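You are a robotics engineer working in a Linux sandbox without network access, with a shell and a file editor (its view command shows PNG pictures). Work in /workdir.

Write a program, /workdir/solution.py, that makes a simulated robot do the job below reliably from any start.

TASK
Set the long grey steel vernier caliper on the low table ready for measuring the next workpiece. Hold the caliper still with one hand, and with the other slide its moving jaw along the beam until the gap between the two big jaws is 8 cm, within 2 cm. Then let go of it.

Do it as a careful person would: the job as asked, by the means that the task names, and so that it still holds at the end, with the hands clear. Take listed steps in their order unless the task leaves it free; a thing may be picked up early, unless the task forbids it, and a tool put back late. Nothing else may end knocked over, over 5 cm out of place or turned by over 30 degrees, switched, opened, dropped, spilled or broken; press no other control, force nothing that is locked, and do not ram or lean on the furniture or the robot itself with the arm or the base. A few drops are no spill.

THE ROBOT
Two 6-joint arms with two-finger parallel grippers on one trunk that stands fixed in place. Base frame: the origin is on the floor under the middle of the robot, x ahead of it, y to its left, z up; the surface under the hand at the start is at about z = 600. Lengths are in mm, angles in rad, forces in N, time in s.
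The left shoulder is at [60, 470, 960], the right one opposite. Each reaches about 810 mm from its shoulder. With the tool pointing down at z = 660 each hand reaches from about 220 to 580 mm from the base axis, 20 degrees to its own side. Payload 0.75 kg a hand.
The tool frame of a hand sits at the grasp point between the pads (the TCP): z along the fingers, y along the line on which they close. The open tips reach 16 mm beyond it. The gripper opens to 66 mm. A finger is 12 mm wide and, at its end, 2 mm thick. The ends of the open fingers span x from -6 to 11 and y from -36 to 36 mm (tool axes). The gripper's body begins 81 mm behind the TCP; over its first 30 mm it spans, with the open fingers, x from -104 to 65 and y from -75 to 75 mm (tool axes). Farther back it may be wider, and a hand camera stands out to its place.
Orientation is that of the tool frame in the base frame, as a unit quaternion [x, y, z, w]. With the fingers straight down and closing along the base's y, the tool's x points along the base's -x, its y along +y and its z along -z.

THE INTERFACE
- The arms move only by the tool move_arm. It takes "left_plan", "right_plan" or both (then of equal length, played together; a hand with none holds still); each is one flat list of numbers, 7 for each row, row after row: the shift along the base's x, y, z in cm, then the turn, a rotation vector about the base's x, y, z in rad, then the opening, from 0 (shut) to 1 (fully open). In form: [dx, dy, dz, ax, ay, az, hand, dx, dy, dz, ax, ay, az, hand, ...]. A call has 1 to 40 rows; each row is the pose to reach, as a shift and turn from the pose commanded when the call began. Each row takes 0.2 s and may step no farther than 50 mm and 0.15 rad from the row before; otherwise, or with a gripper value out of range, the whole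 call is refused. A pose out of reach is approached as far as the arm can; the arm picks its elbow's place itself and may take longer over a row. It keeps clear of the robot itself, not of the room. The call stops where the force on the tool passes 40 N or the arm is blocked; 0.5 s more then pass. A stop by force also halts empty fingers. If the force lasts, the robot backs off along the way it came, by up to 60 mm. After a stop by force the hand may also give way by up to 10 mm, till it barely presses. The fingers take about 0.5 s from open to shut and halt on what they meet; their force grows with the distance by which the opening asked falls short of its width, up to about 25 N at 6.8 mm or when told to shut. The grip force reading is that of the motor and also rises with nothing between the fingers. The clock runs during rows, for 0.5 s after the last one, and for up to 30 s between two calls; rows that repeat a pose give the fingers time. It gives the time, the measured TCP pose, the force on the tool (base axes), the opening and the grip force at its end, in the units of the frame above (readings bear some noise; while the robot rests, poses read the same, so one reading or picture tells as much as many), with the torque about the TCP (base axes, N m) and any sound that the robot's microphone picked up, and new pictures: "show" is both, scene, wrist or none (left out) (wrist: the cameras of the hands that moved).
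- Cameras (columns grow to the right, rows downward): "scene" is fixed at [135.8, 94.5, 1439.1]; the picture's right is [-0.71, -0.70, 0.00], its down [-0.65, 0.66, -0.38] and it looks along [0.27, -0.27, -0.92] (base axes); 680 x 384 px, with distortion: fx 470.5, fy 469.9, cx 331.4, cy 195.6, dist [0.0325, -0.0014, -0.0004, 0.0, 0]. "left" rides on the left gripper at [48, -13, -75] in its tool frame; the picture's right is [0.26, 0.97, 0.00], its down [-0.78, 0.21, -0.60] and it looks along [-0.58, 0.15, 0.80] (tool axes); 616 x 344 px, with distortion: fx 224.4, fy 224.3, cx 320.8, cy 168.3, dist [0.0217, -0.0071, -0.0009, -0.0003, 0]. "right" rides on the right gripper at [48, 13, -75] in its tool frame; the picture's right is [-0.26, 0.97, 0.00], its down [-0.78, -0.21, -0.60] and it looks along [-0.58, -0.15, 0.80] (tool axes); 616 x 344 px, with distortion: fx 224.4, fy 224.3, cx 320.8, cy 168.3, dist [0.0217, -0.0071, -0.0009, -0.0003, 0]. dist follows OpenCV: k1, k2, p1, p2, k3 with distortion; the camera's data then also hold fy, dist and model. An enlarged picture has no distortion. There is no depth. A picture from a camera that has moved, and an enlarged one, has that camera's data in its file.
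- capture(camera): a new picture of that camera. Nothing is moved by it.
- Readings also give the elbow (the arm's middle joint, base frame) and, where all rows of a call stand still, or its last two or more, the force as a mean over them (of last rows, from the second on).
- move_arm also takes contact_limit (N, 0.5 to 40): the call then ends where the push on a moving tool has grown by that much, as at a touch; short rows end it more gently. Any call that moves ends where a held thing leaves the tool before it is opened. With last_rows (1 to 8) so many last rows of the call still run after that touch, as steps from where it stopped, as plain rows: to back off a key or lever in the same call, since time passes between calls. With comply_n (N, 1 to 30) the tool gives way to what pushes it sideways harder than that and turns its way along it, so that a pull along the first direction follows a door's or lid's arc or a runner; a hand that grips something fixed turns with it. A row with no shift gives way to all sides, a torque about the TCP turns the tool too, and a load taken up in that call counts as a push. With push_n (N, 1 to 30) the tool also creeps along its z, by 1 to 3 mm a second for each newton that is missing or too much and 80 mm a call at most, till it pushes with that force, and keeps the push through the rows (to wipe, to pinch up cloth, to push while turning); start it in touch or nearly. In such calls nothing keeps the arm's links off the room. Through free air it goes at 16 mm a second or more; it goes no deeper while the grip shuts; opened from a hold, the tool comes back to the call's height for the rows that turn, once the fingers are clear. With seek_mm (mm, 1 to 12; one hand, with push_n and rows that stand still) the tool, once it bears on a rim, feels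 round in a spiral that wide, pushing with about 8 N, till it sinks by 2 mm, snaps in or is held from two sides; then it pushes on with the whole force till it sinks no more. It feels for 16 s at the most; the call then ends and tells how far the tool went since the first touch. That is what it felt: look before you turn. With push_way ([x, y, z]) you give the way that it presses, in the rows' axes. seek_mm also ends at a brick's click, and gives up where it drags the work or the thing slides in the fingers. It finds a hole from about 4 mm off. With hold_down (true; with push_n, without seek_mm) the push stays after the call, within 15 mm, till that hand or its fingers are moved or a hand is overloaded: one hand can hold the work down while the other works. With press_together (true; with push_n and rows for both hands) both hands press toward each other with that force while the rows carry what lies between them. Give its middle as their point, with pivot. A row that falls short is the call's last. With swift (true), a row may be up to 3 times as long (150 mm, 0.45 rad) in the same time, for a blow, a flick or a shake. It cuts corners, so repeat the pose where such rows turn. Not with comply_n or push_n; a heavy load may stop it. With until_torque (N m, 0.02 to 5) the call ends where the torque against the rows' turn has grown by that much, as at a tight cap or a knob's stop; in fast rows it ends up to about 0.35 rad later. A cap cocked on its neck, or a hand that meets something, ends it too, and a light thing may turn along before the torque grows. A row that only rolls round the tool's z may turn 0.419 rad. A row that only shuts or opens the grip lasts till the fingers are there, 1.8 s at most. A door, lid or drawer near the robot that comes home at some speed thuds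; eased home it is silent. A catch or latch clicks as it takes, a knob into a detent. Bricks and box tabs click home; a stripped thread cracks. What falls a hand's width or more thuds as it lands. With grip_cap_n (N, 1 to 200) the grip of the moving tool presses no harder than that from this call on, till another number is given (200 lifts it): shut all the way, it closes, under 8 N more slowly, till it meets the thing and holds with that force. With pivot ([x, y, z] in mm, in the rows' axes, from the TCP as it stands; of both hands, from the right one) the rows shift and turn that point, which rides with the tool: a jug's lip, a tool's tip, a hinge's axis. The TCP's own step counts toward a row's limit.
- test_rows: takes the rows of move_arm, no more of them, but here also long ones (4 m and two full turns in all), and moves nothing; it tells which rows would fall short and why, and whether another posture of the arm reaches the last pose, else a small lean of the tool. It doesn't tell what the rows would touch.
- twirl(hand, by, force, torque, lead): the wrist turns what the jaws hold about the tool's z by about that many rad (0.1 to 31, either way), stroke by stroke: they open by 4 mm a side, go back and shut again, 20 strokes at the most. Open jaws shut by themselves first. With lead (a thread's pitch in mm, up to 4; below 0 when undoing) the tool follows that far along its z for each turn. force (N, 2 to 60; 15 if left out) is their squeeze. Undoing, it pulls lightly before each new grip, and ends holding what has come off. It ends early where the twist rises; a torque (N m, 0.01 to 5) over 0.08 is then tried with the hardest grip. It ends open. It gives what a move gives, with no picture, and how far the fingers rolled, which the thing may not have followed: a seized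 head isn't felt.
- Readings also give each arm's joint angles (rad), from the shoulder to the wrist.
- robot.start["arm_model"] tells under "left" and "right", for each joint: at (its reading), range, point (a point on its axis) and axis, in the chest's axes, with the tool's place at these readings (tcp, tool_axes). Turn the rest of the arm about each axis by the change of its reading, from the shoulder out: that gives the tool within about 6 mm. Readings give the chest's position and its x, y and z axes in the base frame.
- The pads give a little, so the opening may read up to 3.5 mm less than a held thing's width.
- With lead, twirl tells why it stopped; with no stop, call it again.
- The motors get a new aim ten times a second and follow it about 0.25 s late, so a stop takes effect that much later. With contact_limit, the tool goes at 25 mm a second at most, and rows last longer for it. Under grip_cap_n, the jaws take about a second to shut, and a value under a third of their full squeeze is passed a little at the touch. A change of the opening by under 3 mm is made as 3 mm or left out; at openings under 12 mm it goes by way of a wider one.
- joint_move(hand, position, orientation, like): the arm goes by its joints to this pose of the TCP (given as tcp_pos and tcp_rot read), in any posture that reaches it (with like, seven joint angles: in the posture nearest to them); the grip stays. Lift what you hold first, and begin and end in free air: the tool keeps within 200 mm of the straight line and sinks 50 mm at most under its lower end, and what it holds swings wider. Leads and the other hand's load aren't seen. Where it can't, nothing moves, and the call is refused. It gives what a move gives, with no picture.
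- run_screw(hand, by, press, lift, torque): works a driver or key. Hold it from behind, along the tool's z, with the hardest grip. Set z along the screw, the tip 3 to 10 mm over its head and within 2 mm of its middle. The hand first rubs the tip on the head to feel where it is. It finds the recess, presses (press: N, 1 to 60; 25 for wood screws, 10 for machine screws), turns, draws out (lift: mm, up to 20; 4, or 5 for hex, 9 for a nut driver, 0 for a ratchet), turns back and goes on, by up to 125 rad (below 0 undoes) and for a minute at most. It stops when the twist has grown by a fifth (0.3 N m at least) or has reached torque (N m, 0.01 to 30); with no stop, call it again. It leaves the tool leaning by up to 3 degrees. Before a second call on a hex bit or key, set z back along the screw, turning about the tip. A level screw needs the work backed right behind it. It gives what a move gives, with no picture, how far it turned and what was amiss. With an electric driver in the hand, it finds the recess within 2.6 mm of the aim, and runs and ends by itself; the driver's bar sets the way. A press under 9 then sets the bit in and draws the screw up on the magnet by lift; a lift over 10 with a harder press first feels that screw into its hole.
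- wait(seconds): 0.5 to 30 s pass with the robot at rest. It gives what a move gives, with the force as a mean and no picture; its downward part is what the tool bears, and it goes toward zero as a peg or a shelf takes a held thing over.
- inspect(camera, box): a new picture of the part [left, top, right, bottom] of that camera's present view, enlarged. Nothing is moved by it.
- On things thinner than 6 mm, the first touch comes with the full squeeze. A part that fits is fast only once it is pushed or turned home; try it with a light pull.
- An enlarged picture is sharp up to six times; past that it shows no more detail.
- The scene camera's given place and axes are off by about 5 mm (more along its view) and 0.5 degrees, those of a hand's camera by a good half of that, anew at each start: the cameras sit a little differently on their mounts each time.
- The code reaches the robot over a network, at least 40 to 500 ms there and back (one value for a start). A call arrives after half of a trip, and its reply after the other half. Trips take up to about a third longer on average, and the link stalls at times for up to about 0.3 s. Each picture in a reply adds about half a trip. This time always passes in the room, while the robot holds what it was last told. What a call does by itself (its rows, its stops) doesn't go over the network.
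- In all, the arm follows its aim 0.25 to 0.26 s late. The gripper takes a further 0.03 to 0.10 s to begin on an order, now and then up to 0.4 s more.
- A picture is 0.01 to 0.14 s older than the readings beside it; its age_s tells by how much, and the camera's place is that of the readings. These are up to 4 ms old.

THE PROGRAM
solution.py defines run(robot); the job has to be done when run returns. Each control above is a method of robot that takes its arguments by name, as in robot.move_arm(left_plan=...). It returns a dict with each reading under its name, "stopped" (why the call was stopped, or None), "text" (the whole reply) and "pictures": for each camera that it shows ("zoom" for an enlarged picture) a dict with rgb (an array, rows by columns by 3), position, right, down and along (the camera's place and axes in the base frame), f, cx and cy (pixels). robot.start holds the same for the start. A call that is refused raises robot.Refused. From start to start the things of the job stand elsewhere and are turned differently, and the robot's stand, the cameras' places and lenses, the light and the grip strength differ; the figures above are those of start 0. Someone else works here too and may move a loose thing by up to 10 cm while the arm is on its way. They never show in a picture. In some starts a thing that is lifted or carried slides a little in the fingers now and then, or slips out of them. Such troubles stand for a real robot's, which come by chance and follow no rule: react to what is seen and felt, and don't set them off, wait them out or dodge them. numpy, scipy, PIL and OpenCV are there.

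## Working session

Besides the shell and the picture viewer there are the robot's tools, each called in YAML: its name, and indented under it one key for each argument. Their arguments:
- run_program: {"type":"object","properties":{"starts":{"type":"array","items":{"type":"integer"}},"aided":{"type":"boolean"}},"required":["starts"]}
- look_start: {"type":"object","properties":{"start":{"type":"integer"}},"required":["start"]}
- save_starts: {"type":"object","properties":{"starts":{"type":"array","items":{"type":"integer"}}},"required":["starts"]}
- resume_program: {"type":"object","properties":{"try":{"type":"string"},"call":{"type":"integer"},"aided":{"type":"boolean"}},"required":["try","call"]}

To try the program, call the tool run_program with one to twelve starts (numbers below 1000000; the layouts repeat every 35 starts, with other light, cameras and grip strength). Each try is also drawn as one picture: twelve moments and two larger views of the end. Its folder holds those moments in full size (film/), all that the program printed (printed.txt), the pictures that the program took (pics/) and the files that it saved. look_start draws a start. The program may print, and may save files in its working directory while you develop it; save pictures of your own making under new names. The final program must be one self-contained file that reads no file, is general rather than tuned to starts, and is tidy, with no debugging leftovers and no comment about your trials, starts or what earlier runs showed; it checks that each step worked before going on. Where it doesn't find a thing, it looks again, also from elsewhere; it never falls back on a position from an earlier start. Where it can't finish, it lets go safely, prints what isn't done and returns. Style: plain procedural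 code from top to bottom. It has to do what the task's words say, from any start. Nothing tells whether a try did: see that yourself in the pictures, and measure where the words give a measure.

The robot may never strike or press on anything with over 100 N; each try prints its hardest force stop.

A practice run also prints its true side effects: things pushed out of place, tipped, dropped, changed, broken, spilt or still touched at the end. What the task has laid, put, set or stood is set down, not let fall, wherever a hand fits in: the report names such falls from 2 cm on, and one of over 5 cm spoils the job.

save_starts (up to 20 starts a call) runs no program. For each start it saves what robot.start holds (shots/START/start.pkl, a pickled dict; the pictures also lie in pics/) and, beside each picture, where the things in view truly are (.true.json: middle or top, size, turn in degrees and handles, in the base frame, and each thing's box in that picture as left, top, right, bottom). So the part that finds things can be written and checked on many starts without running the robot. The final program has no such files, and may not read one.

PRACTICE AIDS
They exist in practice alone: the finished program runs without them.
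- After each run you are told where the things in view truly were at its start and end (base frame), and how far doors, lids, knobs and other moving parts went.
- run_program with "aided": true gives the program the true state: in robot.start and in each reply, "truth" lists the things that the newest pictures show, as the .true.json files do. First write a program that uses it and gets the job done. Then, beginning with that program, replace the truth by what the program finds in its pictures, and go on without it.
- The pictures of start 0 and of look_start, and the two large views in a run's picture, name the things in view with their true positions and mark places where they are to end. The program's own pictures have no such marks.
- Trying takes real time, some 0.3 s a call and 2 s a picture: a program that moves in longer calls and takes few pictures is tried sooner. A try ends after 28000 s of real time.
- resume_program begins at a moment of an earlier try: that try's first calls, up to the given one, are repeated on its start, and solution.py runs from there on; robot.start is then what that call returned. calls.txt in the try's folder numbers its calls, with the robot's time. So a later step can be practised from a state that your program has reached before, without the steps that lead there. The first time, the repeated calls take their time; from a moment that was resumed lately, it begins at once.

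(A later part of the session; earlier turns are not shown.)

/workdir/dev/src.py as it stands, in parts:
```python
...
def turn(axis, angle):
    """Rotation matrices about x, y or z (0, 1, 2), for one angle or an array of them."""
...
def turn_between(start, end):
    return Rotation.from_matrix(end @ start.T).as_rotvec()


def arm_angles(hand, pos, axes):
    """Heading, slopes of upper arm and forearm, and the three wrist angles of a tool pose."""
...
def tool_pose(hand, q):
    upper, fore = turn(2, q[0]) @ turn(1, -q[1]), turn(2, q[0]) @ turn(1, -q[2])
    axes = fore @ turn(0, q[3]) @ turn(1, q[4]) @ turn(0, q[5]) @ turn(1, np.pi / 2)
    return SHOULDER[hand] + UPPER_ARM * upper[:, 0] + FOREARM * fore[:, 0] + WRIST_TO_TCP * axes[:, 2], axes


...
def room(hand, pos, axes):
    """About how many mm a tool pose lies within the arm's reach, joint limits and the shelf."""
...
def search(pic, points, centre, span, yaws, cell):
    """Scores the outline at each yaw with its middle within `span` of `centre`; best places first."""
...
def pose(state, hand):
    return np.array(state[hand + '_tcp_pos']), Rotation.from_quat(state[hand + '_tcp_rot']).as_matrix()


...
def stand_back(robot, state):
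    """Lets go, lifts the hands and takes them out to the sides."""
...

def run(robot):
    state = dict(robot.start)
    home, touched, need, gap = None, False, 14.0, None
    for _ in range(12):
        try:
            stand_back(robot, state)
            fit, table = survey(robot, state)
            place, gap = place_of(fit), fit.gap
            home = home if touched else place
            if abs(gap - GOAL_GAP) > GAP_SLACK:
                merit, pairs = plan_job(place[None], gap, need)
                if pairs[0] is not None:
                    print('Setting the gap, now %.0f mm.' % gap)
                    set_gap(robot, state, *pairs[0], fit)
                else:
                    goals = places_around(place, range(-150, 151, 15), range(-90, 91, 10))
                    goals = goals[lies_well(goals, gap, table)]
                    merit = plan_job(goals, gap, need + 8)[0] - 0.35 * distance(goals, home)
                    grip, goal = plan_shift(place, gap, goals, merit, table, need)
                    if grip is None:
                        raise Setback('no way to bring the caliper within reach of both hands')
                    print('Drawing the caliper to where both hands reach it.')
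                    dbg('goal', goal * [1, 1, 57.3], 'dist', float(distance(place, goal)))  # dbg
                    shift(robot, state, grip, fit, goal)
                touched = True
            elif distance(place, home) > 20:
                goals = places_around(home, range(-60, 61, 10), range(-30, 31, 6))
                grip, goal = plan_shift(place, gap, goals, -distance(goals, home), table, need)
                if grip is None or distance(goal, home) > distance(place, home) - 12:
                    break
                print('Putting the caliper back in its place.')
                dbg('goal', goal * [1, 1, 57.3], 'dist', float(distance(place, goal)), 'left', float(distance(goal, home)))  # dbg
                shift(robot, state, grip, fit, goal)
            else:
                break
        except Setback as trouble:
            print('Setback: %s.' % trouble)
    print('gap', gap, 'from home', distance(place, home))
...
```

run_program:
  starts: [1,4]
  aided: true

```text
start 1: the program ran to its end; ended at 265 s after 132 calls; force stops 0; side effects: none; picture: runs/006_start1/film.png
truly, at the start (base frame, mm): long vernier caliper middle [256.0, 9.0, 604.0], turned 96.0 degrees; long vernier caliper slider middle [265.0, -95.0, 603.0], slid to 2.0 (shut 0.0, open 200.0); dark steel plate middle [545.0, -413.0, 603.0], turned 90.0 degrees; long vernier caliper lock screw middle [225.0, -92.0, 605.0], turned to 0.0 degrees (shut 0.0, open 90.0); pipe wrench middle [780.0, 5.0, 615.0], turned 176.0 degrees
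truly, at the end (base frame, mm): long vernier caliper middle [256.0, 9.0, 604.0], turned 96.0 degrees; long vernier caliper slider middle [265.0, -95.0, 603.0], slid to 2.0 (shut 0.0, open 200.0); dark steel plate middle [545.0, -413.0, 603.0], turned 90.0 degrees; long vernier caliper lock screw middle [225.0, -92.0, 605.0], turned to 0.0 degrees (shut 0.0, open 90.0)
truly, parts that move: long vernier caliper slider slides from 0 (shut) to 200 (open) mm: 2 at the start, 2 to 2 on the way, 2 at the end; long vernier caliper lock screw turns from 0 (shut) to 90 (open) degrees: 0 at the start, 0 to 0 on the way, 0 at the end

      251.4 right d [ 0.4 -0.1  0.8] [ 0.1  0.1 -0.3] -> [ 399.2 -375.9  819.8] F [-2.6, 0.4, -2.6] w 65.9 ('TRUE', [253.0, -146.0], 96.0, 'tilt', 0, [600.0, 607.0], 2.0) 
    scene ([268.6, -144.7, 600.2], [96.1, 0.0, 0.1], 'gap 5.5 match 0.89 n 377')
    zoom ([269.5, -144.3, 600.1], [96.2, 0.1, 0.1], 'gap 3.9 match 0.81 n 406') ('TRUE', [253.0, -146.0], 96.0, 'tilt', 0, [600.0, 607.0], 2.0)
Setting the gap, now 4 mm.
    GRASP left 289.0 [0. 7.] 1
      261.1 left d [-158.4 -225.9 -139.2] [ -3.1   5.3 -31.1] -> [243.1 151.8 680.8] F [-4.4, 8.9, 7.1] w 45.1 ('TRUE', [253.0, -146.0], 96.0, 'tilt', 0, [600.0, 607.0], 2.0) 
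    sight ([255.6, -147.6, 603.8], [96.1, -0.3, 0.9], 'gap 3.9 match 0.74 n 52')
    search ([268.8, -146.1, 603.3], [99.1, 0.1, 0.7], 'gap 3.9 match 0.74 n 52')
      262.3 left d [-16.3 -11.9 -35.6] [ 0.4  0.5 -0.8] -> [243.3 151.4 680.8] F [-4.5, 8.4, 6.9] w 45.1 ('TRUE', [253.0, -146.0], 96.0, 'tilt', 0, [600.0, 607.0], 2.0) left hand out of reach, approached as far as the arm can: row 1 (row 1: the arm would meet the robot's body; short by 8.0 mm and 0.0 rad) 
      263.1 left d [-16.5 -11.5 -45.6] [ 0.4  0.5 -0.8] -> [243.5 151.4 680.7] F [-3.7, 7.2, 6.4] w 45.1 ('TRUE', [253.0, -146.0], 96.0, 'tilt', 0, [600.0, 607.0], 2.0) left hand out of reach, approached as far as the arm can: row 1 (row 1: the arm would meet the robot's body; short by 10.0 mm and 0.0 rad) 
    sight ([269.4, -145.7, 607.4], [99.2, -0.3, 1.6], 'gap 3.9 match 0.75 n 54')
    search ([268.2, -146.2, 602.9], [98.9, 0.1, 0.6], 'gap 3.9 match 0.73 n 51')
      264.3 left d [-14.8  -9.3  -3.5] [0.3 0.6 1.9] -> [243.6 151.1 680.7] F [-2.8, 6.7, 6.5] w 45.1 ('TRUE', [253.0, -146.0], 96.0, 'tilt', 0, [600.0, 607.0], 2.0) left hand out of reach, approached as far as the arm can: row 1 (row 1: the arm would meet the robot's body; short by 9.0 mm and 0.017 rad) 
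      265.2 left d [-14.9  -9.1  -3.5] [0.4 0.6 1.9] -> [243.7 150.9 680.7] F [-2.2, 5.9, 6.3] w 45.1 ('TRUE', [253.0, -146.0], 96.0, 'tilt', 0, [600.0, 607.0], 2.0) left hand out of reach, approached as far as the arm can: row 1 (row 1: the arm would meet the robot's body; short by 9.0 mm and 0.017 rad) 
    sight ([270.6, -145.3, 610.6], [99.5, -0.1, 2.2], 'gap 3.9 match 0.75 n 54')
    search ([268.3, -146.1, 603.7], [99.0, -0.0, 0.7], 'gap 3.9 match 0.75 n 54')
    miss [  5.3 -20.4  65.6] [-0.7  0.6 -2.6] stalls 2
Setback: the fingers did not come down astride the caliper.
gap 3.91173654374625 from home 0.0

start 4: the program ran to its end; ended at 555 s after 335 calls; force stops 12, the hardest at 47 N; side effects: none; picture: runs/006_start4/film.png
truly, at the start (base frame, mm): long vernier caliper middle [315.0, 42.0, 604.0], turned 115.0 degrees; long vernier caliper slider middle [358.0, -54.0, 603.0], slid to 2.0 (shut 0.0, open 200.0); dark steel plate middle [595.0, -363.0, 603.0], turned 90.0 degrees; pipe wrench middle [830.0, 55.0, 615.0], turned 176.0 degrees
truly, at the end (base frame, mm): long vernier caliper middle [307.0, 51.0, 604.0], turned 113.0 degrees; long vernier caliper slider middle [346.0, -48.0, 603.0], slid to 0.8 (shut 0.0, open 200.0); long vernier caliper lock screw middle [307.0, -56.0, 605.0], turned to 0.0 degrees (shut 0.0, open 90.0); dark steel plate middle [595.0, -363.0, 603.0], turned 90.0 degrees
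truly, parts that move: long vernier caliper slider slides from 0 (shut) to 200 (open) mm: 2 at the start, 0.8 to 2.7 on the way, 0.8 at the end; long vernier caliper lock screw turns from 0 (shut) to 90 (open) degrees: 0 at the start, 0 to 0 on the way, 0 at the end
 approached as far as the arm can: row 37 (row 37: the arm would meet the robot's body; short by 10.0 mm and 0.017 rad) 
    sight ([339.5, -101.3, 595.9], [110.3, 0.6, -1.1], 'gap 1.7 match 0.66 n 51')
    search ([336.6, -101.5, 594.2], [109.7, 0.4, -1.1], 'gap 1.7 match 0.68 n 54')
      546.0 left d [ -3.5  -2.8 -38.5] [-0.   1.5 -3.2] -> [240.4 170.6 647.1] F [-5.1, 6.7, 9.9] w 45.0 ('TRUE', [349.0, -98.0], 113.0, 'tilt', 0, [600.0, 607.0], 0.8) 
      546.9 left d [ 1.1 -0.1 -9.6] [ 0.2  0.1 -0.5] -> [241.7 169.7 637.5] F [-4.7, 7.2, 8.3] w 45.0 ('TRUE', [349.0, -98.0], 113.0, 'tilt', 0, [600.0, 607.0], 0.8) 
    sight ([334.8, -104.9, 595.5], [109.1, 0.5, -1.2], 'gap 1.7 match 0.64 n 49')
    search ([334.4, -103.8, 599.3], [109.2, 0.0, -0.1], 'gap 1.7 match 0.68 n 53')
      548.2 left d [ 0.3 -0.7 -3.5] [-0.  -0.1 -0.8] -> [242.5 168.6 634.5] F [-4.0, 8.0, 8.7] w 45.0 ('TRUE', [349.0, -98.0], 113.0, 'tilt', 0, [600.0, 607.0], 0.8) 
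      549.2 left d [-0.4  0.1 -3.5] [ 0.  -0.  -0.3] -> [242.1 169.4 630.7] F [-2.7, 5.7, 8.3] w 45.0 ('TRUE', [349.0, -98.0], 113.0, 'tilt', 0, [600.0, 607.0], 0.8) 
      550.1 left d [-0.1 -0.5 -3.5] [-0.1 -0.1 -0. ] -> [241.4 168.9 627.3] F [-3.9, 7.1, 8.9] w 45.0 ('TRUE', [349.0, -98.0], 113.0, 'tilt', 0, [600.0, 607.0], 0.8) 
      551.1 left d [ 0.5 -0.1 -3.5] [-0.1 -0.1 -0. ] -> [242.  168.4 623.9] F [-4.2, 6.1, 8.6] w 45.0 ('TRUE', [349.0, -98.0], 113.0, 'tilt', 0, [600.0, 607.0], 0.8) 
      552.1 left d [ 0.   0.3 -3.5] [0.2 0.2 0.4] -> [241.6 169.  620.6] F [-4.5, 5.7, 10.2] w 45.0 ('TRUE', [349.0, -98.0], 113.0, 'tilt', 0, [600.0, 607.0], 0.8) 
      553.1 left d [ 0.  -0.  -3.5] [0. 0. 0.] -> [241.9 169.  618.4] F [-8.7, 12.9, 17.6] w 45.0 ('TRUE', [349.0, -98.0], 113.0, 'tilt', 0, [600.0, 607.0], 0.8) 
      554.2 left d [ 0.  -0.  -3.5] [ 0.  0. -0.] -> [242.2 169.1 618.2] F [-10.5, 17.6, 30.0] w 44.6 ('TRUE', [349.0, -98.0], 113.0, 'tilt', 0, [600.0, 607.0], 0.8) 
      555.2 left d [-0.  -0.  -3.5] [-0.  0. -0.] -> [242.  169.  618.4] F [-2.5, 3.1, 3.3] w 44.6 ('TRUE', [349.0, -98.0], 113.0, 'tilt', 0, [600.0, 607.0], 0.8) stopped in row 2 (left hand): the force on the tool passed its limit at 40 N (the readings are from after the stop); the commanded pose is now the measured one
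Setback: a move was stopped: stopped in row 2 (left hand): the force on the tool passed its limit at 40 N (the readings are from after the stop); the commanded pose is now the measured one.
gap 1.749203914173933 from home 0.0
```

```bash
cd /workdir; head -c 9000 runs/006_start4/printed.txt; echo ------; head -c 3000 runs/006_start1/printed.txt
```

```text
      6.2 left d [-36.  230.1 -35.1] [-0.4 -0.6 25.3] -> [398.6 374.4 819.9] F [13.3, -5.2, -4.6] w 66.0 ('TRUE', [363.0, -106.0], 115.0, 'tilt', 0, [600.0, 607.0], 2.0) 
      6.2 right d [ -47.9 -199.8  -46.4] [  0.3  -0.7 -21.7] -> [ 397.8 -374.3  818.6] F [15.4, 4.9, -5.6] w 66.0 ('TRUE', [363.0, -106.0], 115.0, 'tilt', 0, [600.0, 607.0], 2.0) 
    scene ([358.3, -112.8, 600.6], [114.2, 0.0, -0.0], 'gap 5.8 match 0.72 n 363')
    zoom ([358.2, -111.4, 601.8], [114.7, 0.1, -0.0], 'gap 2.9 match 0.80 n 406') ('TRUE', [363.0, -106.0], 115.0, 'tilt', 0, [600.0, 607.0], 2.0)
Setting the gap, now 3 mm.
    GRASP left 289.0 [0. 7.] 1
      16.8 left d [-147.2 -216.1 -141.3] [ 3.   6.4 90.7] -> [253.6 163.4 687.6] F [-4.1, 8.3, 7.0] w 45.0 ('TRUE', [363.0, -106.0], 115.0, 'tilt', 0, [600.0, 607.0], 2.0) 
      18.0 left d [-12.   -6.2  -7.7] [ 0.   0.1 -1.2] -> [243.  156.9 681.6] F [-5.1, 8.3, 7.1] w 45.0 ('TRUE', [363.0, -106.0], 115.0, 'tilt', 0, [600.0, 607.0], 2.0) 
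    sight ([352.5, -110.2, 594.6], [111.9, 1.2, -1.3], 'gap 2.9 match 0.75 n 55')
    search ([350.6, -110.0, 594.0], [111.5, 0.9, -1.1], 'gap 2.9 match 0.74 n 54')
      19.9 left d [  4.2   1.9 -34.4] [-3.2  1.5 -2.9] -> [246.  158.2 647.1] F [-3.4, 4.8, 8.0] w 45.0 ('TRUE', [363.0, -106.0], 115.0, 'tilt', 0, [600.0, 607.0], 2.0) 
      21.1 left d [ 1.2  0.6 -9.9] [-0.1 -0.1  0.2] -> [246.1 159.4 636.8] F [-6.0, 7.3, 9.0] w 45.0 ('TRUE', [363.0, -106.0], 115.0, 'tilt', 0, [600.0, 607.0], 2.0) 
    sight ([348.4, -112.6, 593.4], [111.1, 1.1, -1.6], 'gap 2.9 match 0.75 n 56')
    search ([348.7, -111.4, 597.7], [111.2, 0.1, -0.4], 'gap 2.9 match 0.75 n 57')
      22.3 left d [ 0.5 -1.3 -3.5] [-0.1 -0.2 -0.5] -> [248.2 158.9 633.3] F [-4.7, 7.3, 8.5] w 45.0 ('TRUE', [363.0, -106.0], 115.0, 'tilt', 0, [600.0, 607.0], 2.0) 
      23.3 left d [-1.2 -0.9 -3.5] [-0.1  0.1 -0.5] -> [247.4 158.2 630. ] F [-3.6, 6.7, 9.0] w 45.0 ('TRUE', [363.0, -106.0], 115.0, 'tilt', 0, [600.0, 607.0], 2.0) 
      24.3 left d [-0.5 -0.3 -3.5] [ 0.  -0.  -0.2] -> [247.6 157.1 626.4] F [-5.0, 9.1, 8.2] w 45.0 ('TRUE', [363.0, -106.0], 115.0, 'tilt', 0, [600.0, 607.0], 2.0) 
      25.2 left d [-0.7  0.6 -3.5] [ 0.1 -0.  -0.1] -> [245.8 158.8 623. ] F [-3.6, 7.4, 8.6] w 45.0 ('TRUE', [363.0, -106.0], 115.0, 'tilt', 0, [600.0, 607.0], 2.0) 
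      26.2 left d [ 0.7 -0.8 -3.5] [-0.  -0.2  0.1] -> [246.2 158.2 619.6] F [-3.4, 6.3, 9.6] w 45.0 ('TRUE', [363.0, -106.0], 115.0, 'tilt', 0, [600.0, 607.0], 2.0) 
      27.2 left d [ 0.  -0.  -3.5] [-0. -0.  0.] -> [246.7 157.8 618.6] F [-8.6, 13.5, 21.1] w 45.0 ('TRUE', [363.0, -106.0], 115.0, 'tilt', 0, [600.0, 607.0], 2.0) 
      28.2 left d [ 0.  -0.  -3.5] [-0. -0.  0.] -> [247.  157.9 618.5] F [-8.8, 19.7, 32.4] w 44.6 ('TRUE', [363.0, -106.0], 115.0, 'tilt', 0, [600.0, 607.0], 2.0) 
    sight ([348.5, -114.0, 593.3], [110.9, 0.9, -1.6], 'gap 2.9 match 0.59 n 45')
    search ([349.4, -112.3, 600.1], [111.2, -0.3, 0.0], 'gap 2.9 match 0.62 n 48')
    miss [1.3 0.1 1.2] [ 0.4 -0.1  0.3] stalls 2
      29.8 left d [0 0 0] [0. 0. 0.] -> [251.  156.5 616.5] F [-0.6, 8.5, 19.9] w 16.4 ('TRUE', [363.0, -108.0], 114.0, 'tilt', 0, [600.0, 607.0], 2.1) 
      31.0 left d [ 0.  0. 10.] [0. 0. 0.] -> [249.2 155.8 616.4] F [6.0, -5.7, -6.6] w 16.4 ('TRUE', [362.0, -109.0], 114.0, 'tilt', 0, [600.0, 607.0], 2.2) 
    GRASP right 94.5 [-30.  -4.] 0
      39.4 right d [ -60.3  326.4 -135.7] [ 23.3  17.7 -40.5] -> [339.8 -53.9 690.2] F [-7.7, -10.7, 8.4] w 66.0 ('TRUE', [360.0, -107.0], 114.0, 'tilt', 0, [600.0, 607.0], 2.1) 
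      40.8 right d [-14.   19.8 -13. ] [ 1.1  1.3 -1.3] -> [325.3 -33.9 676.5] F [-8.9, -11.4, 9.0] w 66.0 ('TRUE', [360.0, -107.0], 114.0, 'tilt', 0, [600.0, 607.0], 2.1) 
    sight ([362.3, -105.9, 601.0], [112.3, -0.4, -1.9], 'gap 2.5 match 0.94 n 238')
      42.4 right d [  5.1  11.5 -25.6] [ 1.8  0.5 -1.8] -> [330.4 -23.  651.6] F [-7.1, -10.2, 10.7] w 66.0 ('TRUE', [360.0, -107.0], 114.0, 'tilt', 0, [600.0, 607.0], 2.1) 
      43.6 right d [  0.    0.6 -10.7] [ 0.  -0.1  0.5] -> [329.9 -21.6 641. ] F [-7.3, -9.2, 9.9] w 66.0 ('TRUE', [360.0, -107.0], 114.0, 'tilt', 0, [600.0, 607.0], 2.1) 
    sight ([362.1, -107.1, 600.0], [112.1, -0.4, -1.7], 'gap 2.6 match 0.95 n 237')
      44.7 right d [ 0.5 -1.4 -3.5] [-0.1 -0.2 -0.2] -> [330.9 -22.3 637.9] F [-5.0, -7.2, 9.4] w 66.0 ('TRUE', [360.0, -107.0], 114.0, 'tilt', 0, [600.0, 607.0], 2.1) 
      45.7 right d [-0.3 -0.9 -3.5] [ 0.1  0.2 -0.3] -> [331.  -22.  634.3] F [-4.1, -5.6, 7.8] w 66.0 ('TRUE', [360.0, -107.0], 114.0, 'tilt', 0, [600.0, 607.0], 2.1) 
      46.7 right d [-0.4 -1.1 -3.5] [-0.2  0.2  0. ] -> [329.3 -24.1 630.1] F [-8.1, -8.8, 10.3] w 66.0 ('TRUE', [360.0, -107.0], 114.0, 'tilt', 0, [600.0, 608.0], 2.1) 
      47.7 right d [ 0.9  0.6 -3.5] [0.1 0.  0. ] -> [329.4 -23.5 626.7] F [-9.9, -10.4, 10.4] w 66.0 ('TRUE', [360.0, -107.0], 114.0, 'tilt', 0, [600.0, 608.0], 2.1) 
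      48.7 right d [ 0.9  0.1 -3.5] [ 0.2 -0.1  0.1] -> [329.7 -23.1 623. ] F [-7.3, -6.8, 9.3] w 66.0 ('TRUE', [360.0, -107.0], 114.0, 'tilt', 0, [600.0, 608.0], 2.1) 
      49.7 right d [ 0.  -0.  -3.5] [-0. -0. -0.] -> [329.3 -23.5 619.4] F [-10.0, -10.8, 12.6] w 66.0 ('TRUE', [360.0, -107.0], 114.0, 'tilt', 0, [600.0, 608.0], 2.1) 
      50.7 right d [ 0.   0.  -3.5] [ 0. -0. -0.] -> [329.5 -23.3 619.2] F [-13.2, -19.0, 21.6] w 66.0 ('TRUE', [360.0, -107.0], 114.0, 'tilt', 0, [600.0, 608.0], 2.1) 
      51.7 right d [ 0.  -0.  -3.5] [-0. -0. -0.] -> [329.6 -23.2 619.1] F [-14.3, -20.8, 27.7] w 66.0 ('TRUE', [359.0, -107.0], 114.0, 'tilt', 0, [600.0, 608.0], 2.1) 
    sight ([361.5, -106.9, 599.8], [112.1, -0.6, -1.3], 'gap 2.5 match 0.88 n 201')
    miss [0.1 0.2 0.4] [ 0.4 -0.4  0.3] stalls 2
      52.7 right d [0 0 0] [0. 0. 0.] -> [329.9 -22.7 618.9] F [3.9, 3.9, -3.3] w 52.7 ('TRUE', [354.0, -108.0], 113.0, 'tilt', 0, [600.0, 608.0], 2.7) stopped in row 1 (right hand): the force on the tool passed its limit at 47 N (the readings are from after the stop); the commanded pose is now the measured one
Setback: a move was stopped: stopped in row 1 (right hand): the force on the tool passed its limit at 47 N (the readings are from after the stop); the commanded pose is now the measured one.
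      54.5 right d [0. 0. 0.] [0. 0. 0.] -> [331.3 -23.8 619.1] F [-5.5, -6.3, 3.6] w 66.0 ('TRUE', [354.0, -108.0], 113.0, 'tilt', 0, [600.0, 608.0], 2.7) 
      56.3 right d [ 0.   0.  67.1] [0. 0. 0.] -> [325.5 -26.2 672.3] F [9.4, 11.0, -14.5] w 66.0 ('TRUE', [357.0, -108.0], 114.0, 'tilt', 0, [600.0, 608.0], 2.7) 
      57.5 left d [0. 0. 0.] [0. 0. 0.] -> [240.5 154.7 618. ] F [-3.5, -4.0, 4.4] w 37.5 ('TRUE', [357.0, -108.0], 114.0, 'tilt', 0, [600.0, 607.0], 2.7) 
      59.3 left d [ 0.  0. 69.] [0. 0. 0.] -> [244.7 158.2 678.7] F [4.1, -8.7, -11.7] w 38.4 ('TRUE', [357.0, -108.0], 114.0, 'tilt', 0, [600.0, 607.0], 2.7) 
      67.7 left d [151.4 197.3 131.5] [ 3.  -6.7 20.3] -> [396.3 349.  811.2] F [8.9, -3.9, -7.4] w 66.0 ('TRUE', [357.0, -108.0], 114.0, 'tilt', 0, [600.0, 607.0], 2.7) 
      67.7 right d [  79.2 -321.8  138. ] [-24.8 -12.1  11.2] -> [ 408.  -337.5  821.2] F [13.7, 5.2, -9.6] w 66.0 ('TRUE', [357.0, -108.0], 114.0, 'tilt', 0, [600.0, 607.0], 2.7) 
      69.1 left d [ 3.9 20.5  9.8] [ 0.7 -0.5  2.1] -> [401.8 369.8 821.2] F [12.2, -3.9, -6.6] w 66.0 ('TRUE', [357.0, -108.0], 114.0, 'tilt', 0, [600.0, 607.0], 2.7) 
      69.1 right d [ -4.3 -27.7   9.2] [-2.8 -0.5  0.4] -> [ 403.3 -365.2  831.1] F [12.3, 5.0, -6.5] w 66.0 ('TRUE', [357.0, -108.0], 114.0, 'tilt', 0, [600.0, 607.0], 2.7) 
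    scene ([351.8, -114.4, 600.6], [113.0, 0.0, -0.0], 'gap 6.6 match 0.73 n 369')
    zoom ([351.8, -112.9, 601.7], [113.5, 0.1, -0.0], 'gap 3.6 match 0.80 n 403') ('TRUE', [357.0, -108.0], 114.0, 'tilt', 0, [600.0, 607.0], 2.7)
Setting the gap, now 4 mm.
    GRASP left 289.0 [0. 7.] 1
      79.3 left d [-163.3 -216.8 -150.3] [ -3.2   5.4 -19.8] -> [246.3 160.4 684.8] F [-3.0, 4.2, 6.3] w 45.0 ('TRUE', [357.0, -108.0], 114.0, 'tilt', 0, [600.0, 607.0], 2.7) left hand out of reach, approached as far as the arm can: row 36 (row 36: the arm would meet the robot's body; short by 7.0 mm and 0.017 rad) 
    sight ([345.3, -110.9, 594.8], [110.6, 0.9, -1.3], 'gap 3.6 match 0.73 n 58')
    search ([343.1, -110.9, 593.0], [110.2, 0.8, -1.3], 'gap 3.6 match 0.75 n 59')
      81.1 left d [ -0.6  -0.1 -37.7] [-0.1  2.2 -3.9] -> [243.9 160.3 646.9] F [-5.6, 7.3, 8.0] w 45.0 ('TRUE', [357.0, -108.0], 114.0, 'tilt', 0, [600.0, 607.0], 2.7) 
      82.1 left d [ 1.8 -0.  -9.8] [ 0.  -0.3  0.3] -> [245.3 160.6 637.3] F [-4.4, 6.7, 9.0] w 45.0 ('TRUE', [357.0, -108.0], 114.0, 'tilt', 0, [600.0, 607.0], 2.7) 
    sight ([341.5, -113.7, 593.9], [109.8, 0.8, -1.5], 'gap 3.6 match 0.69 n 52')
    search ([348.4, -110.1, 594.4], [111.4, 0.3, -1.0], 'gap 3.6 match 0.68 n 52')
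      83.3 left d [ 0.2 -1.4 -3.5] [-0.1 -0.  -0.6] -> [246.  159.6 633.7] F [-5.6, 7.1, 8.1] w 45.0 ('TRUE', [357.0, -108.0], 114.0, 'tilt', 0, [600.0, 607.0], 2------
      6.0 left d [  2.3 249.  -28.3] [-0.4 -0.6 30.1] -> [399.2 374.  819.3] F [14.4, -4.3, -4.9] w 65.9 ('TRUE', [253.0, -146.0], 96.0, 'tilt', 0, [600.0, 607.0], 2.0) 
      6.0 right d [  -4.4 -116.7   19.7] [  0.3  -0.9 -16. ] -> [ 399.5 -373.8  815.6] F [14.6, 5.6, -6.3] w 65.9 ('TRUE', [253.0, -146.0], 96.0, 'tilt', 0, [600.0, 607.0], 2.0) 
    scene ([268.6, -144.7, 600.5], [96.1, 0.0, 0.0], 'gap 5.5 match 0.90 n 382')
    zoom ([269.5, -144.3, 600.4], [96.2, 0.1, 0.1], 'gap 3.9 match 0.81 n 410') ('TRUE', [253.0, -146.0], 96.0, 'tilt', 0, [600.0, 607.0], 2.0)
Setting the gap, now 4 mm.
    GRASP left 289.0 [0. 7.] 1
      16.5 left d [-159.1 -230.8 -148.4] [ 3.6  5.8 66.3] -> [244.4 150.4 682.3] F [-5.4, 10.0, 7.2] w 45.1 ('TRUE', [253.0, -146.0], 96.0, 'tilt', 0, [600.0, 607.0], 2.0) left hand out of reach, approached as far as the arm can: row 36 (row 36: the arm would meet the robot's body; short by 5.0 mm and 0.0 rad) 
    sight ([254.1, -148.4, 603.1], [95.8, -0.4, 0.7], 'gap 3.9 match 0.75 n 52')
    search ([268.3, -146.6, 602.9], [99.1, 0.0, 0.6], 'gap 3.9 match 0.76 n 52')
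      17.7 left d [-17.8 -11.1 -36.7] [-2.4  0.5 -1.2] -> [244.2 149.6 681.8] F [-3.5, 7.1, 7.6] w 45.1 ('TRUE', [253.0, -146.0], 96.0, 'tilt', 0, [600.0, 607.0], 2.0) left hand out of reach, approached as far as the arm can: row 1 (row 1: the arm would meet the robot's body; short by 7.0 mm and 0.0 rad) 
      18.6 left d [-17.6 -10.3 -46.2] [-2.5  0.6 -1. ] -> [243.8 149.6 680.9] F [-4.4, 9.0, 7.4] w 45.1 ('TRUE', [253.0, -146.0], 96.0, 'tilt', 0, [600.0, 607.0], 2.0) left hand out of reach, approached as far as the arm can: row 1 (row 1: the arm would meet the robot's body; short by 8.0 mm and 0.0 rad) 
    sight ([269.4, -145.9, 608.0], [99.3, -0.6, 1.6], 'gap 3.9 match 0.75 n 52')
    search ([269.2, -146.2, 604.9], [99.3, -0.3, 1.0], 'gap 3.9 match 0.75 n 51')
      19.8 left d [-15.6  -8.1  -3.5] [-2.   0.3  2. ] -> [243.5 149.1 680.6] F [-4.3, 7.9, 7.3] w 45.1 ('TRUE', [253.0, -146.0], 96.0, 'tilt', 0, [600.0, 607.0], 2.0) left hand out of reach, approached as far as the arm can: row 1 (row 1: the arm would meet the robot's body; short by 9.0 mm and 0.017 rad) 
      20.6 left d [-15.3  -7.7  -3.5] [-2.   0.3  2.1] -> [243.6 149.1 680.4] F [-3.6, 7.0, 6.5] w 45.1 ('TRUE', [253.0, -146.0], 96.0, 'tilt', 0, [600.0, 607.0], 2.0) left hand out of reach, approached as far as the arm can: row 1 (row 1: the arm would meet the robot's body; short by 9.0 mm and 0.017 rad) 
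    sight ([270.9, -145.7, 610.1], [99.6, -0.3, 2.1], 'gap 3.9 match 0.74 n 52')
    search ([269.1, -146.4, 602.5], [99.2, 0.1, 0.5], 'gap 3.9 match 0.77 n 54')
    miss [  4.1 -20.9  64.8] [-0.9 -2.3 -2.9] stalls 2
Setback: the fingers did not come down astride the caliper.
      28.5 left d [156.4 226.9 139.6] [ 0.3 -6.2 35.8] -> [399.4 371.  810.7] F [11.6, -4.3, -7.7] w 65.9 ('TRUE', [253.0, -146.0], 96.0, 'tilt', 0, [600.0, 607.0], 2.0) 
      28.5 right d [ 2.  -1.2  3.3] [ 0.2 -1.  -0.
```

View /workdir/runs/006_start4/film.png

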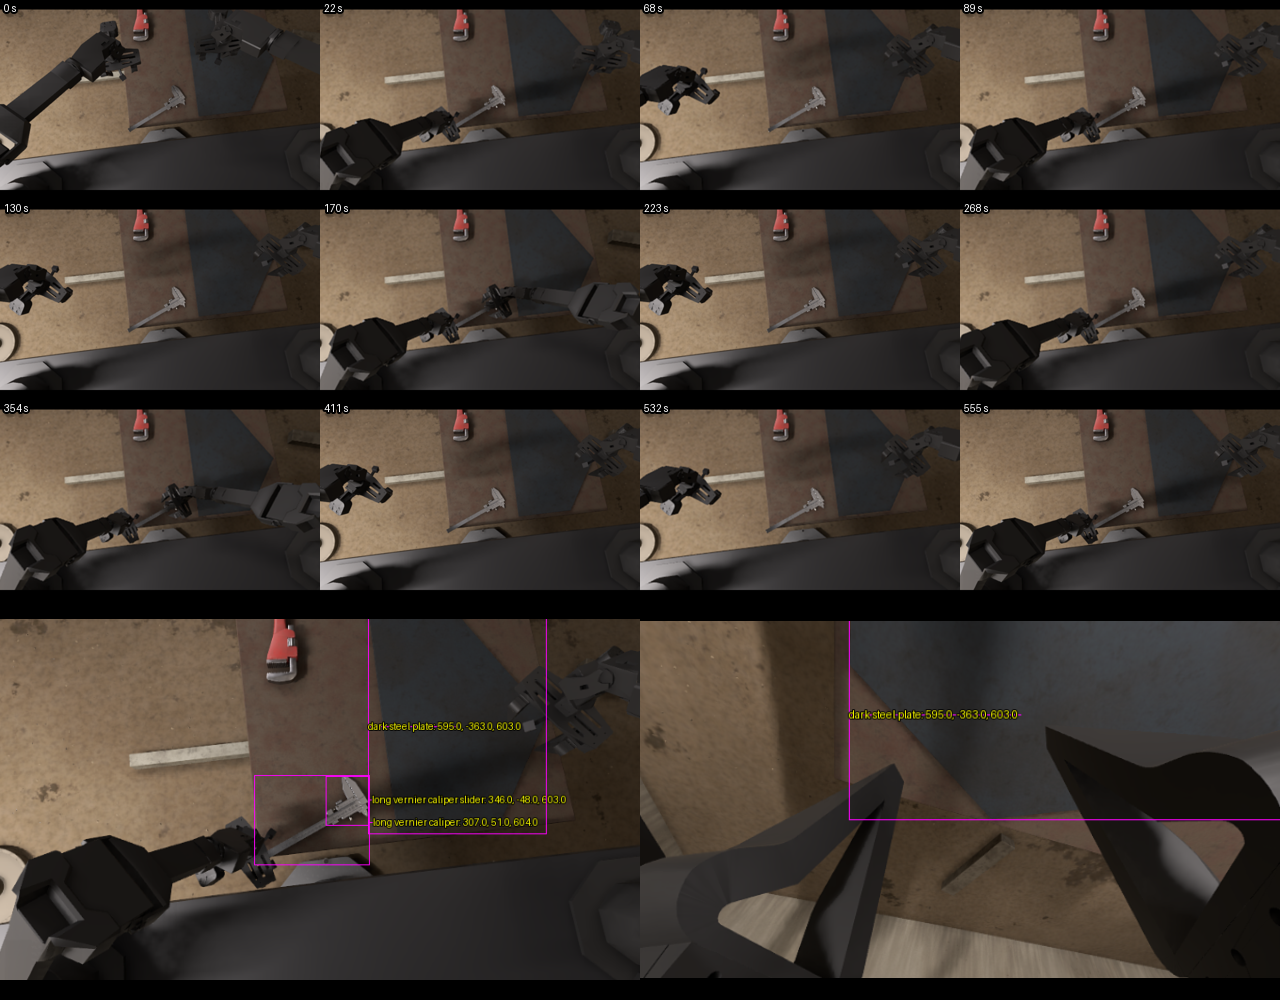

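```bash
cd /workdir; ls dev runs; grep -l test_rows dev/*; grep -h -i "body" runs/00[1-5]*/printed.txt | head -8 | cut -c1-600
```

```text
dev:
a.png
b.png
e1.py
e2.py
lib0.py
m0.png
m1.png
mont.py
plan0.py
r1.py
r2.py
r3.py
r4.py
rect.py
src.py
t1.py
t2.py
tile.py
vis.py

runs:
002_start5
003_start5
004_start5
005_start5
006_start1
006_start4
150 left hand would fall short: row 12, 13, 14, 15, 16 (row 12: the arm would meet the robot's body; short by 12.0 mm and 0.0 rad; no clear posture reaches the last pose from here; it does with the tool turned by [0.0, 0.262, 0.0] rad about the base axes) 0.1499769687652588
50 left hand would fall short: row 12, 13, 14, 15, 16 (row 12: the arm would meet the robot's body; short by 11.0 mm and 0.0 rad; no clear posture reaches the last pose from here; it does with the tool turned by [-0.367, 0.367, -0.017] rad about the base axes) 0.09448432922363281
0 left hand would fall short: row 12, 13, 14, 15, 16 (row 12: the arm would meet the robot's body; short by 11.0 mm and 0.0 rad; no clear posture reaches the last pose from here; it does with the tool turned by [-0.367, 0.367, -0.017] rad about the base axes) 0.09085249900817871
```

```bash
cd /workdir; grep -rl test_rows runs | head; cat runs/002_start5/printed.txt | cut -c1-300 | head -40; cat runs/002_start5/calls.txt | head -8 | cut -c1-400; python3 - <<'E'
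import pickle
s=pickle.load(open('shots/1/start.pkl','rb'))
print(s.keys()); print(s['text'][:3000]); print(s['arm_model']['left'])
E
```

```text
runs/003_start5/calls.txt
runs/003_start5/solution.py
runs/002_start5/calls.txt
runs/002_start5/solution.py
[{'name': 'long vernier caliper', 'centre': [392.0, 26.0, 604.0], 'size': [308.0, 112.0, 7.0], 'yaw': 88.0, 'tilt': 0, 'foot_top_z': [600.0, 607.0]}, {'name': 'long vernier caliper slider', 'centre': [387.0, -79.0, 603.0], 'handles': [[395.0, -66.0, 606.0]], 'moves': 'slides', 'axis': [0.03, 1.0, 0.
{'stopped': None, 'text': '4.81 times; it has an f, cx and cy of its own', '4.81 times; it has an f, cx and cy of its own': '', 'truth': [{'name': 'long vernier caliper', 'centre': [392.0, 26.0, 604.0], 'size': [308.0, 112.0, 7.0], 'yaw': 88.0, 'tilt': 0, 'foot_top_z': [600.0, 607.0]}, {'name': 'lon
{'position': array([ 200.1,  -24. , 1512.7]), 'right': array([ 0.1207, -0.9927,  0.    ]), 'down': array([-0.9757, -0.1186, -0.184 ]), 'along': array([ 0.1827,  0.0222, -0.9829]), 'f': 2493.2, 'cx': 135.4, 'cy': 219.4, 'age_s': 0.053, 'rgb': (385, 680, 3)}
{'position': array([ 200.1,  -24. , 1512.7]), 'right': array([ 0.1207, -0.9927,  0.    ]), 'down': array([-0.9757, -0.1186, -0.184 ]), 'along': array([ 0.1827,  0.0222, -0.9829]), 'f': 997.5, 'cx': 306.2, 'cy': 203.1, 'age_s': 0.077, 'rgb': (385, 680, 3)}
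t: 2.7
left_tcp_pos: [444.7, 210.3, 860.5]
left_tcp_rot: [0.001, 1.0, 0.004, -0.004]
left_ft_force: [1.6, -2.5, 0.4]
left_ft_torque: [0.16, 0.1, -0.01]
left_width: 65.9
left_finger_force: 0.0
left_joint angles: [0.593, 0.506, 0.0, 1.525, 0.0, 1.122, 0.592]
left_elbow: [224.0, 359.0, 1192.9]
right_tcp_pos: [386.4, -83.0, 698.9]
right_tcp_rot: [-0.002, 1.0, -0.006, -0.001]
right_ft_force: [-10.1, -12.6, 6.8]
right_ft_torque: [-0.33, 0.33, -0.02]
right_width: 65.9
right_finger_force: 0.1
right_joint angles: [0.873, 0.937, 0.0, 1.325, -0.007, 0.89, 0.873]
right_elbow: [237.9, -258.0, 1089.9]
right joints allow a turn about the tool's z of: [2.094, -3.84]
chest position: [0.2, 0.1, 959.9]
chest axes: [[1.0, 0.0, 0.0], [0.0, 1.0, 0.0], [0.0, 0.0, 1.0]]
{'position': array([338.2, -69.3, 772.5]), 'right': array([ 0.2513,  0.9678, -0.011 ]), 'down': array([ 0.7768, -0.1949,  0.5988]), 'along': array([ 0.5774, -0.159 , -0.8008]), 'f': 491.0, 'cx': 294.3, 'cy': 355.5, 'age_s': 0.026, 'rgb': (346, 616, 3)}
{'stopped': None, 'text': 'left hand would fall short: row 1 (row 1: joint 2 at its end (1 is at the shoulder); short by 132.0 mm and 0.0 rad; no clear posture reaches the last pose from here)', 'left hand would fall short': 'row 1 (row 1: joint 2 at its end (1 is at the shoulder); short by 132.0 mm
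['Refused', 'start']
1 0.1 s inspect
2 0.1 s inspect
3 2.7 s move_arm
4 2.9 s inspect
5 3.0 s test_rows
dict_keys(['stopped', 'text', 't', 'left_tcp_pos', 'left_tcp_rot', 'left_ft_force', 'left_ft_torque', 'left_width', 'left_finger_force', 'left_joint angles', 'left_elbow', 'right_tcp_pos', 'right_tcp_rot', 'right_ft_force', 'right_ft_torque', 'right_width', 'right_finger_force', 'right_joint angles', 'right_elbow', 'chest position', 'chest axes', 'pictures', 'arm_model'])
t: 0.0
left_tcp_pos: [397.7, 127.0, 848.3]
left_tcp_rot: [0.0, 1.0, 0.005, -0.004]
left_ft_force: [-0.1, -0.9, 0.0]
left_ft_torque: [-0.03, 0.04, 0.0]
left_width: 65.9
left_finger_force: 0.0
left_joint angles: [0.794, 0.579, 0.0, 1.442, 0.0, 1.134, 0.792]
left_elbow: [209.9, 317.0, 1178.9]
right_tcp_pos: [404.4, -259.3, 800.3]
right_tcp_rot: [-0.001, 1.0, -0.004, -0.007]
right_ft_force: [0.2, 0.0, 0.5]
right_ft_torque: [-0.03, 0.01, 0.0]
right_width: 65.9
right_finger_force: 0.0
right_joint angles: [0.548, 0.457, 0.0, 1.855, 0.0, 0.846, 0.545]
right_elbow: [219.1, -373.0, 1203.1]
chest position: [-0.1, 0.0, 959.9]
chest axes: [[1.0, 0.0, 0.0], [0.0, 1.0, 0.0], [0.0, 0.0, 1.0]]
{'at': [0.79343, 0.57893, 0.0, 1.44234, -0.00035, 1.13446, 0.79203], 'range': [[-3.05433, 3.05433], [-1.81514, 1.22173], [0.0, 0.0], [0.03491, 3.10669], [-3.05433, 3.05433], [-1.8326, 2.19911], [-3.05433, 3.05433]], 'point': [[60.0, 470.0, -48.0], [60.0, 470.0, 0.0], [60.0, 470.0, 0.0], [210.1, 317.5, 218.5], [336.4, 189.2, 131.5], [399.5, 125.0, 87.9], [398.5, 126.1, -16.8]], 'axis': [[0.0, 0.0, -1.0], [0.7128, 0.7014, 0.0], [0.0, 0.0, 0.0], [0.7128, 0.7014, 0.0], [-0.6314, 0.6417, 0.4354], [0.7129, 0.7013, 0.0004], [0.0097, -0.0104, 0.9999]], 'slides': [False, False, False, False, False, False, False], 'tcp': [397.7, 127.1, -111.8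], 'tool_axes': [[-1.0, 0.0007, 0.0089], [0.0008, 0.9999, 0.0104], [-0.0089, 0.0104, -0.9999]]}
```

```bash
cd /workdir; python3 - <<'E'
s=open('dev/src.py').read()
s=s[:s.index('def run(robot)')]
s+='''
def run(robot):
    import re
    state=dict(robot.start)
    stand_back(robot,state)
    rng=np.random.default_rng(0)
    out=[]
    for k in range(500):
        hand='left' if k%3 else 'right'
        sg=1 if hand=='left' else -1
        y=rng.uniform(-20,250)*sg; z=rng.choice([616,616,650,680])
        yaw=rng.uniform(-np.pi,np.pi)
        if k<100: lean=np.zeros(3)
        else: lean=np.r_[rng.normal(size=2)*0.15,0]
        axes=Rotation.from_rotvec(lean).as_matrix()@turn(2,yaw)@turn(1,np.pi)
        xs=np.arange(320,149,-5.)
        if room(hand,np.array([320,y,z]),axes)<5: continue
        p,a=pose(state,hand)
        q0=arm_angles(hand,p,a); q1=arm_angles(hand,np.array([320,y,z]),axes)
        op=rng.choice([0.25,0.68,1.0])
        rows=[]
        for s in (0.25,0.5,0.75):
            pp,aa=tool_pose(hand,q0+s*(q1-q0)); rows.append([*(pp-p)/10,*turn_between(a,aa),op])
        for x in xs: rows.append([*(np.array([x,y,z])-p)/10,*turn_between(a,axes),op])
        try: r=robot.test_rows(**{hand+'_plan':np.ravel(rows).tolist()})
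        except robot.Refused as e: print(e); continue
        out.append((hand,y,z,axes,op,r['text']))
        if len(out)<6: print(hand,y,z,yaw,r['text'])
    pickle.dump(out,open('body.pkl','wb'))
'''
open('solution.py','w').write(s)
E
```

```text
(no output)
```

run_program:
  starts: [1]
  aided: true

```text
start 1: the program ran to its end; ended at 68 s after 435 calls; force stops 0; side effects: none; picture: runs/007_start1/film.png
truly, at the start (base frame, mm): long vernier caliper middle [256.0, 9.0, 604.0], turned 96.0 degrees; long vernier caliper slider middle [265.0, -95.0, 603.0], slid to 2.0 (shut 0.0, open 200.0); dark steel plate middle [545.0, -413.0, 603.0], turned 90.0 degrees; long vernier caliper lock screw middle [225.0, -92.0, 605.0], turned to 0.0 degrees (shut 0.0, open 90.0); pipe wrench middle [780.0, 5.0, 615.0], turned 176.0 degrees
truly, at the end (base frame, mm): long vernier caliper middle [256.0, 9.0, 604.0], turned 96.0 degrees; long vernier caliper slider middle [265.0, -95.0, 603.0], slid to 2.0 (shut 0.0, open 200.0); dark steel plate middle [545.0, -413.0, 603.0], turned 90.0 degrees; long vernier caliper lock screw middle [225.0, -92.0, 605.0], turned to 0.0 degrees (shut 0.0, open 90.0)
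truly, parts that move: long vernier caliper slider slides from 0 (shut) to 200 (open) mm: 2 at the start, 2 to 2 on the way, 2 at the end; long vernier caliper lock screw turns from 0 (shut) to 90 (open) degrees: 0 at the start, 0 to 0 on the way, 0 at the end
      6.0 left d [  2.3 249.  -28.3] [-0.4 -0.6 30.1] -> [399.2 374.  819.3] F [14.4, -4.3, -4.9] w 65.9 ('TRUE', [253.0, -146.0], 96.0, 'tilt', 0, [600.0, 607.0], 2.0) 
      6.0 right d [  -4.4 -116.7   19.7] [  0.3  -0.9 -16. ] -> [ 399.5 -373.8  815.6] F [14.6, 5.6, -6.3] w 65.9 ('TRUE', [253.0, -146.0], 96.0, 'tilt', 0, [600.0, 607.0], 2.0) 
right -151.97965557679265 650 -2.8841484100105235 right hand would fall short: row 4, 5, 6, 7, 8, 9, 10, 11, 12, 13, 14, 15, 16, 17, 18, 19, 20, 21, 22, 23, 24, 25, 26, 27, 28, 29, 30, 31, 32, 33, 34, 35, 36, 37, 38 (row 4: joint 6 at its end (1 is at the shoulder); short by 11.0 mm and 0.698 rad; no clear posture reaches the last pose from here)
left 143.79165945713856 680 1.441969420022903 left hand would fall short: row 18, 19, 20, 21, 22, 23, 24, 25, 26, 27, 28, 29, 30, 31, 32, 33, 34, 35, 36, 37, 38 (row 18: the arm would meet the robot's body; short by 3.0 mm and 0.0 rad; no clear posture reaches the last pose from here)
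right -232.46955442269743 650 1.9845664104768632 right hand would fall short: row 22, 23, 24, 25, 26, 27, 28, 29, 30, 31, 32, 33, 34, 35, 36, 37, 38 (row 22: the arm would meet the robot's body; short by 4.0 mm and 0.0 rad; no clear posture reaches the last pose from here)
left 211.49915467864372 616 -2.930568260297326 left hand would fall short: row 4, 5, 6, 7, 8, 9, 10, 11, 12, 13, 14, 15, 16, 17, 18, 19, 20, 21, 22, 23, 24, 25, 26, 27, 28, 29, 30, 31, 32, 33, 34, 35, 36, 37, 38 (row 4: joint 6 at its end (1 is at the shoulder); short by 15.0 mm and 1.03 rad; no clear posture reaches the last pose from here)
left 27.427017562690935 650 2.281920468786123 left hand would fall short: row 3, 4, 5, 6, 7, 8, 9, 10, 11, 12, 13, 14, 15, 16, 17, 18, 19, 20, 21, 22, 23, 24, 25, 26, 27, 28, 29, 30, 31, 32, 33, 34, 35, 36, 37, 38 (row 3: joint 6 at its end (1 is at the shoulder); short by 25.0 mm and 1.169 rad; no clear posture reaches the last pose from here)
```

```bash
cd /workdir/dev; cat > t3.py <<'E'
from src import *
import re,collections
D=pickle.load(open('../runs/007_start1/body.pkl','rb'))
xs=np.arange(320,149,-5.)
rows=[];C=collections.Counter()
for hand,y,z,axes,op,t in D:
    m=re.search(r'\(row (\d+): ([^;]*); short by ([\d.]+)',t)
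    if not m: C['none']+=1; continue
    C[m.group(2)]+=1
    k=int(m.group(1))
    if 'body' in m.group(2) and k>4:
        x=xs[k-4]+float(m.group(3))*0+2.5
        rows.append((hand,np.array([x,y,z]),axes,op,float(m.group(3))))
print(C,len(rows))
pickle.dump(rows,open('rows.pkl','wb'))
for r in sorted([r for r in rows if abs(r[2][2,2])>0.9999],key=lambda r:np.arctan2(r[2][1,0]*(1 if r[0]=='left' else -1),r[2][0,0])):
    print(r[0],r[1].round(),round(np.degrees(np.arctan2(r[2][1,0]*(1 if r[0]=='left' else -1),r[2][0,0]))),r[3],r[4],round(float(room(r[0],r[1],r[2]))))
E
python3 t3.py
```

```text
Counter({"the arm would meet the robot's body": 321, 'joint 6 at its end (1 is at the shoulder)': 111, 'none': 2}) 321
right [ 238. -104.  680.] -179 1.0 6.0 24
left [208. 175. 616.] -171 0.68 7.0 -9
left [232.  80. 680.] -161 0.25 5.0 19
left [208. 138. 616.] -161 1.0 8.0 -11
right [ 232. -150.  680.] -159 1.0 3.0 19
left [208. 187. 616.] -155 1.0 8.0 -9
left [228.  77. 680.] -154 0.25 6.0 14
right [208. -96. 616.] -153 0.25 7.0 -14
right [208. -61. 650.] -152 0.68 5.0 -12
left [208. 193. 616.] -152 0.25 8.0 -9
left [228. 244. 680.] -148 1.0 7.0 11
right [ 208. -126.  650.] -147 0.25 5.0 -10
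left [208. 178. 616.] -139 0.68 8.0 -9
right [208.   2. 650.] -137 1.0 4.0 -14
right [238.   4. 680.] -137 0.68 6.0 22
left [208. 201. 616.] -134 1.0 8.0 -8
left [208.  14. 616.] -119 0.68 7.0 -21
left [208.  31. 616.] -118 0.68 7.0 -20
left [208.  18. 650.] -107 0.25 5.0 -14
right [ 248. -131.  680.] -104 0.68 7.0 34
left [208. 161. 616.] -103 1.0 7.0 -10
left [252. 144. 680.] -97 0.68 3.0 37
right [202. -50. 650.] -87 0.25 6.0 -17
right [ 202. -220.  616.] -82 1.0 7.0 -12
left [218.  68. 650.] -79 1.0 7.0 -3
left [252.  21. 680.] -73 0.68 4.0 2
left [228. 196. 650.] -73 0.25 6.0 10
left [202. 218. 616.] -68 0.25 6.0 -12
left [238. 196. 650.] -67 0.68 5.0 8
left [248. 202. 680.] -61 0.68 7.0 2
right [ 278. -100.  650.] 25 1.0 5.0 46
right [ 278. -118.  680.] 26 0.25 4.0 42
right [192. -11. 616.] 26 1.0 8.0 -28
right [ 278. -239.  650.] 27 1.0 4.0 14
left [272. 121. 650.] 32 0.68 6.0 40
right [198. -87. 616.] 32 0.68 3.0 -21
left [192. 234. 616.] 38 0.68 7.0 -21
right [ 192. -243.  616.] 40 0.68 3.0 -94
right [ 198. -111.  616.] 40 0.25 3.0 -21
left [262.  41. 680.] 45 1.0 4.0 42
left [262. 235. 650.] 46 0.25 3.0 12
right [ 248. -245.  680.] 56 0.25 4.0 14
right [ 232. -232.  650.] 66 1.0 4.0 7
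left [228. 136. 650.] 70 1.0 4.0 8
left [248.  61. 680.] 72 1.0 4.0 33
right [248.  -3. 680.] 76 1.0 5.0 30
left [248. 110. 680.] 84 1.0 4.0 34
left [192. 212. 650.] 89 0.68 8.0 -20
left [248. 229. 680.] 96 0.68 4.0 17
left [248.  63. 680.] 97 0.68 4.0 33
left [198. 156. 616.] 99 1.0 7.0 -19
right [ 198. -213.  616.] 107 1.0 7.0 -17
right [ 248. -245.  680.] 113 1.0 4.0 14
left [198. 249. 616.] 114 0.25 6.0 -94
left [198.  24. 616.] 114 1.0 8.0 -27
left [202. 140. 616.] 122 1.0 4.0 -15
left [202. 146. 650.] 138 0.68 4.0 -14
left [202.  28. 650.] 140 1.0 4.0 -18
left [202. 166. 650.] 140 1.0 4.0 -13
right [ 208. -136.  616.] 143 1.0 3.0 -11
left [232.  42. 680.] 146 0.25 7.0 19
left [202. 123. 616.] 149 1.0 8.0 -16
left [202.  41. 616.] 150 0.68 7.0 -23
right [238. -34. 680.] 151 0.25 4.0 24
left [202. 238. 616.] 153 0.68 3.0 -11
left [208. 216. 616.] 170 0.68 5.0 -7
left [202.  33. 650.] 176 1.0 8.0 -18
right [ 238. -218.  680.] 176 0.68 7.0 18
right [ 208. -172.  616.] 177 0.68 7.0 -9
left [208. 215. 650.] 179 0.68 3.0 -7
left [238.  -0. 680.] 180 0.68 7.0 22
```

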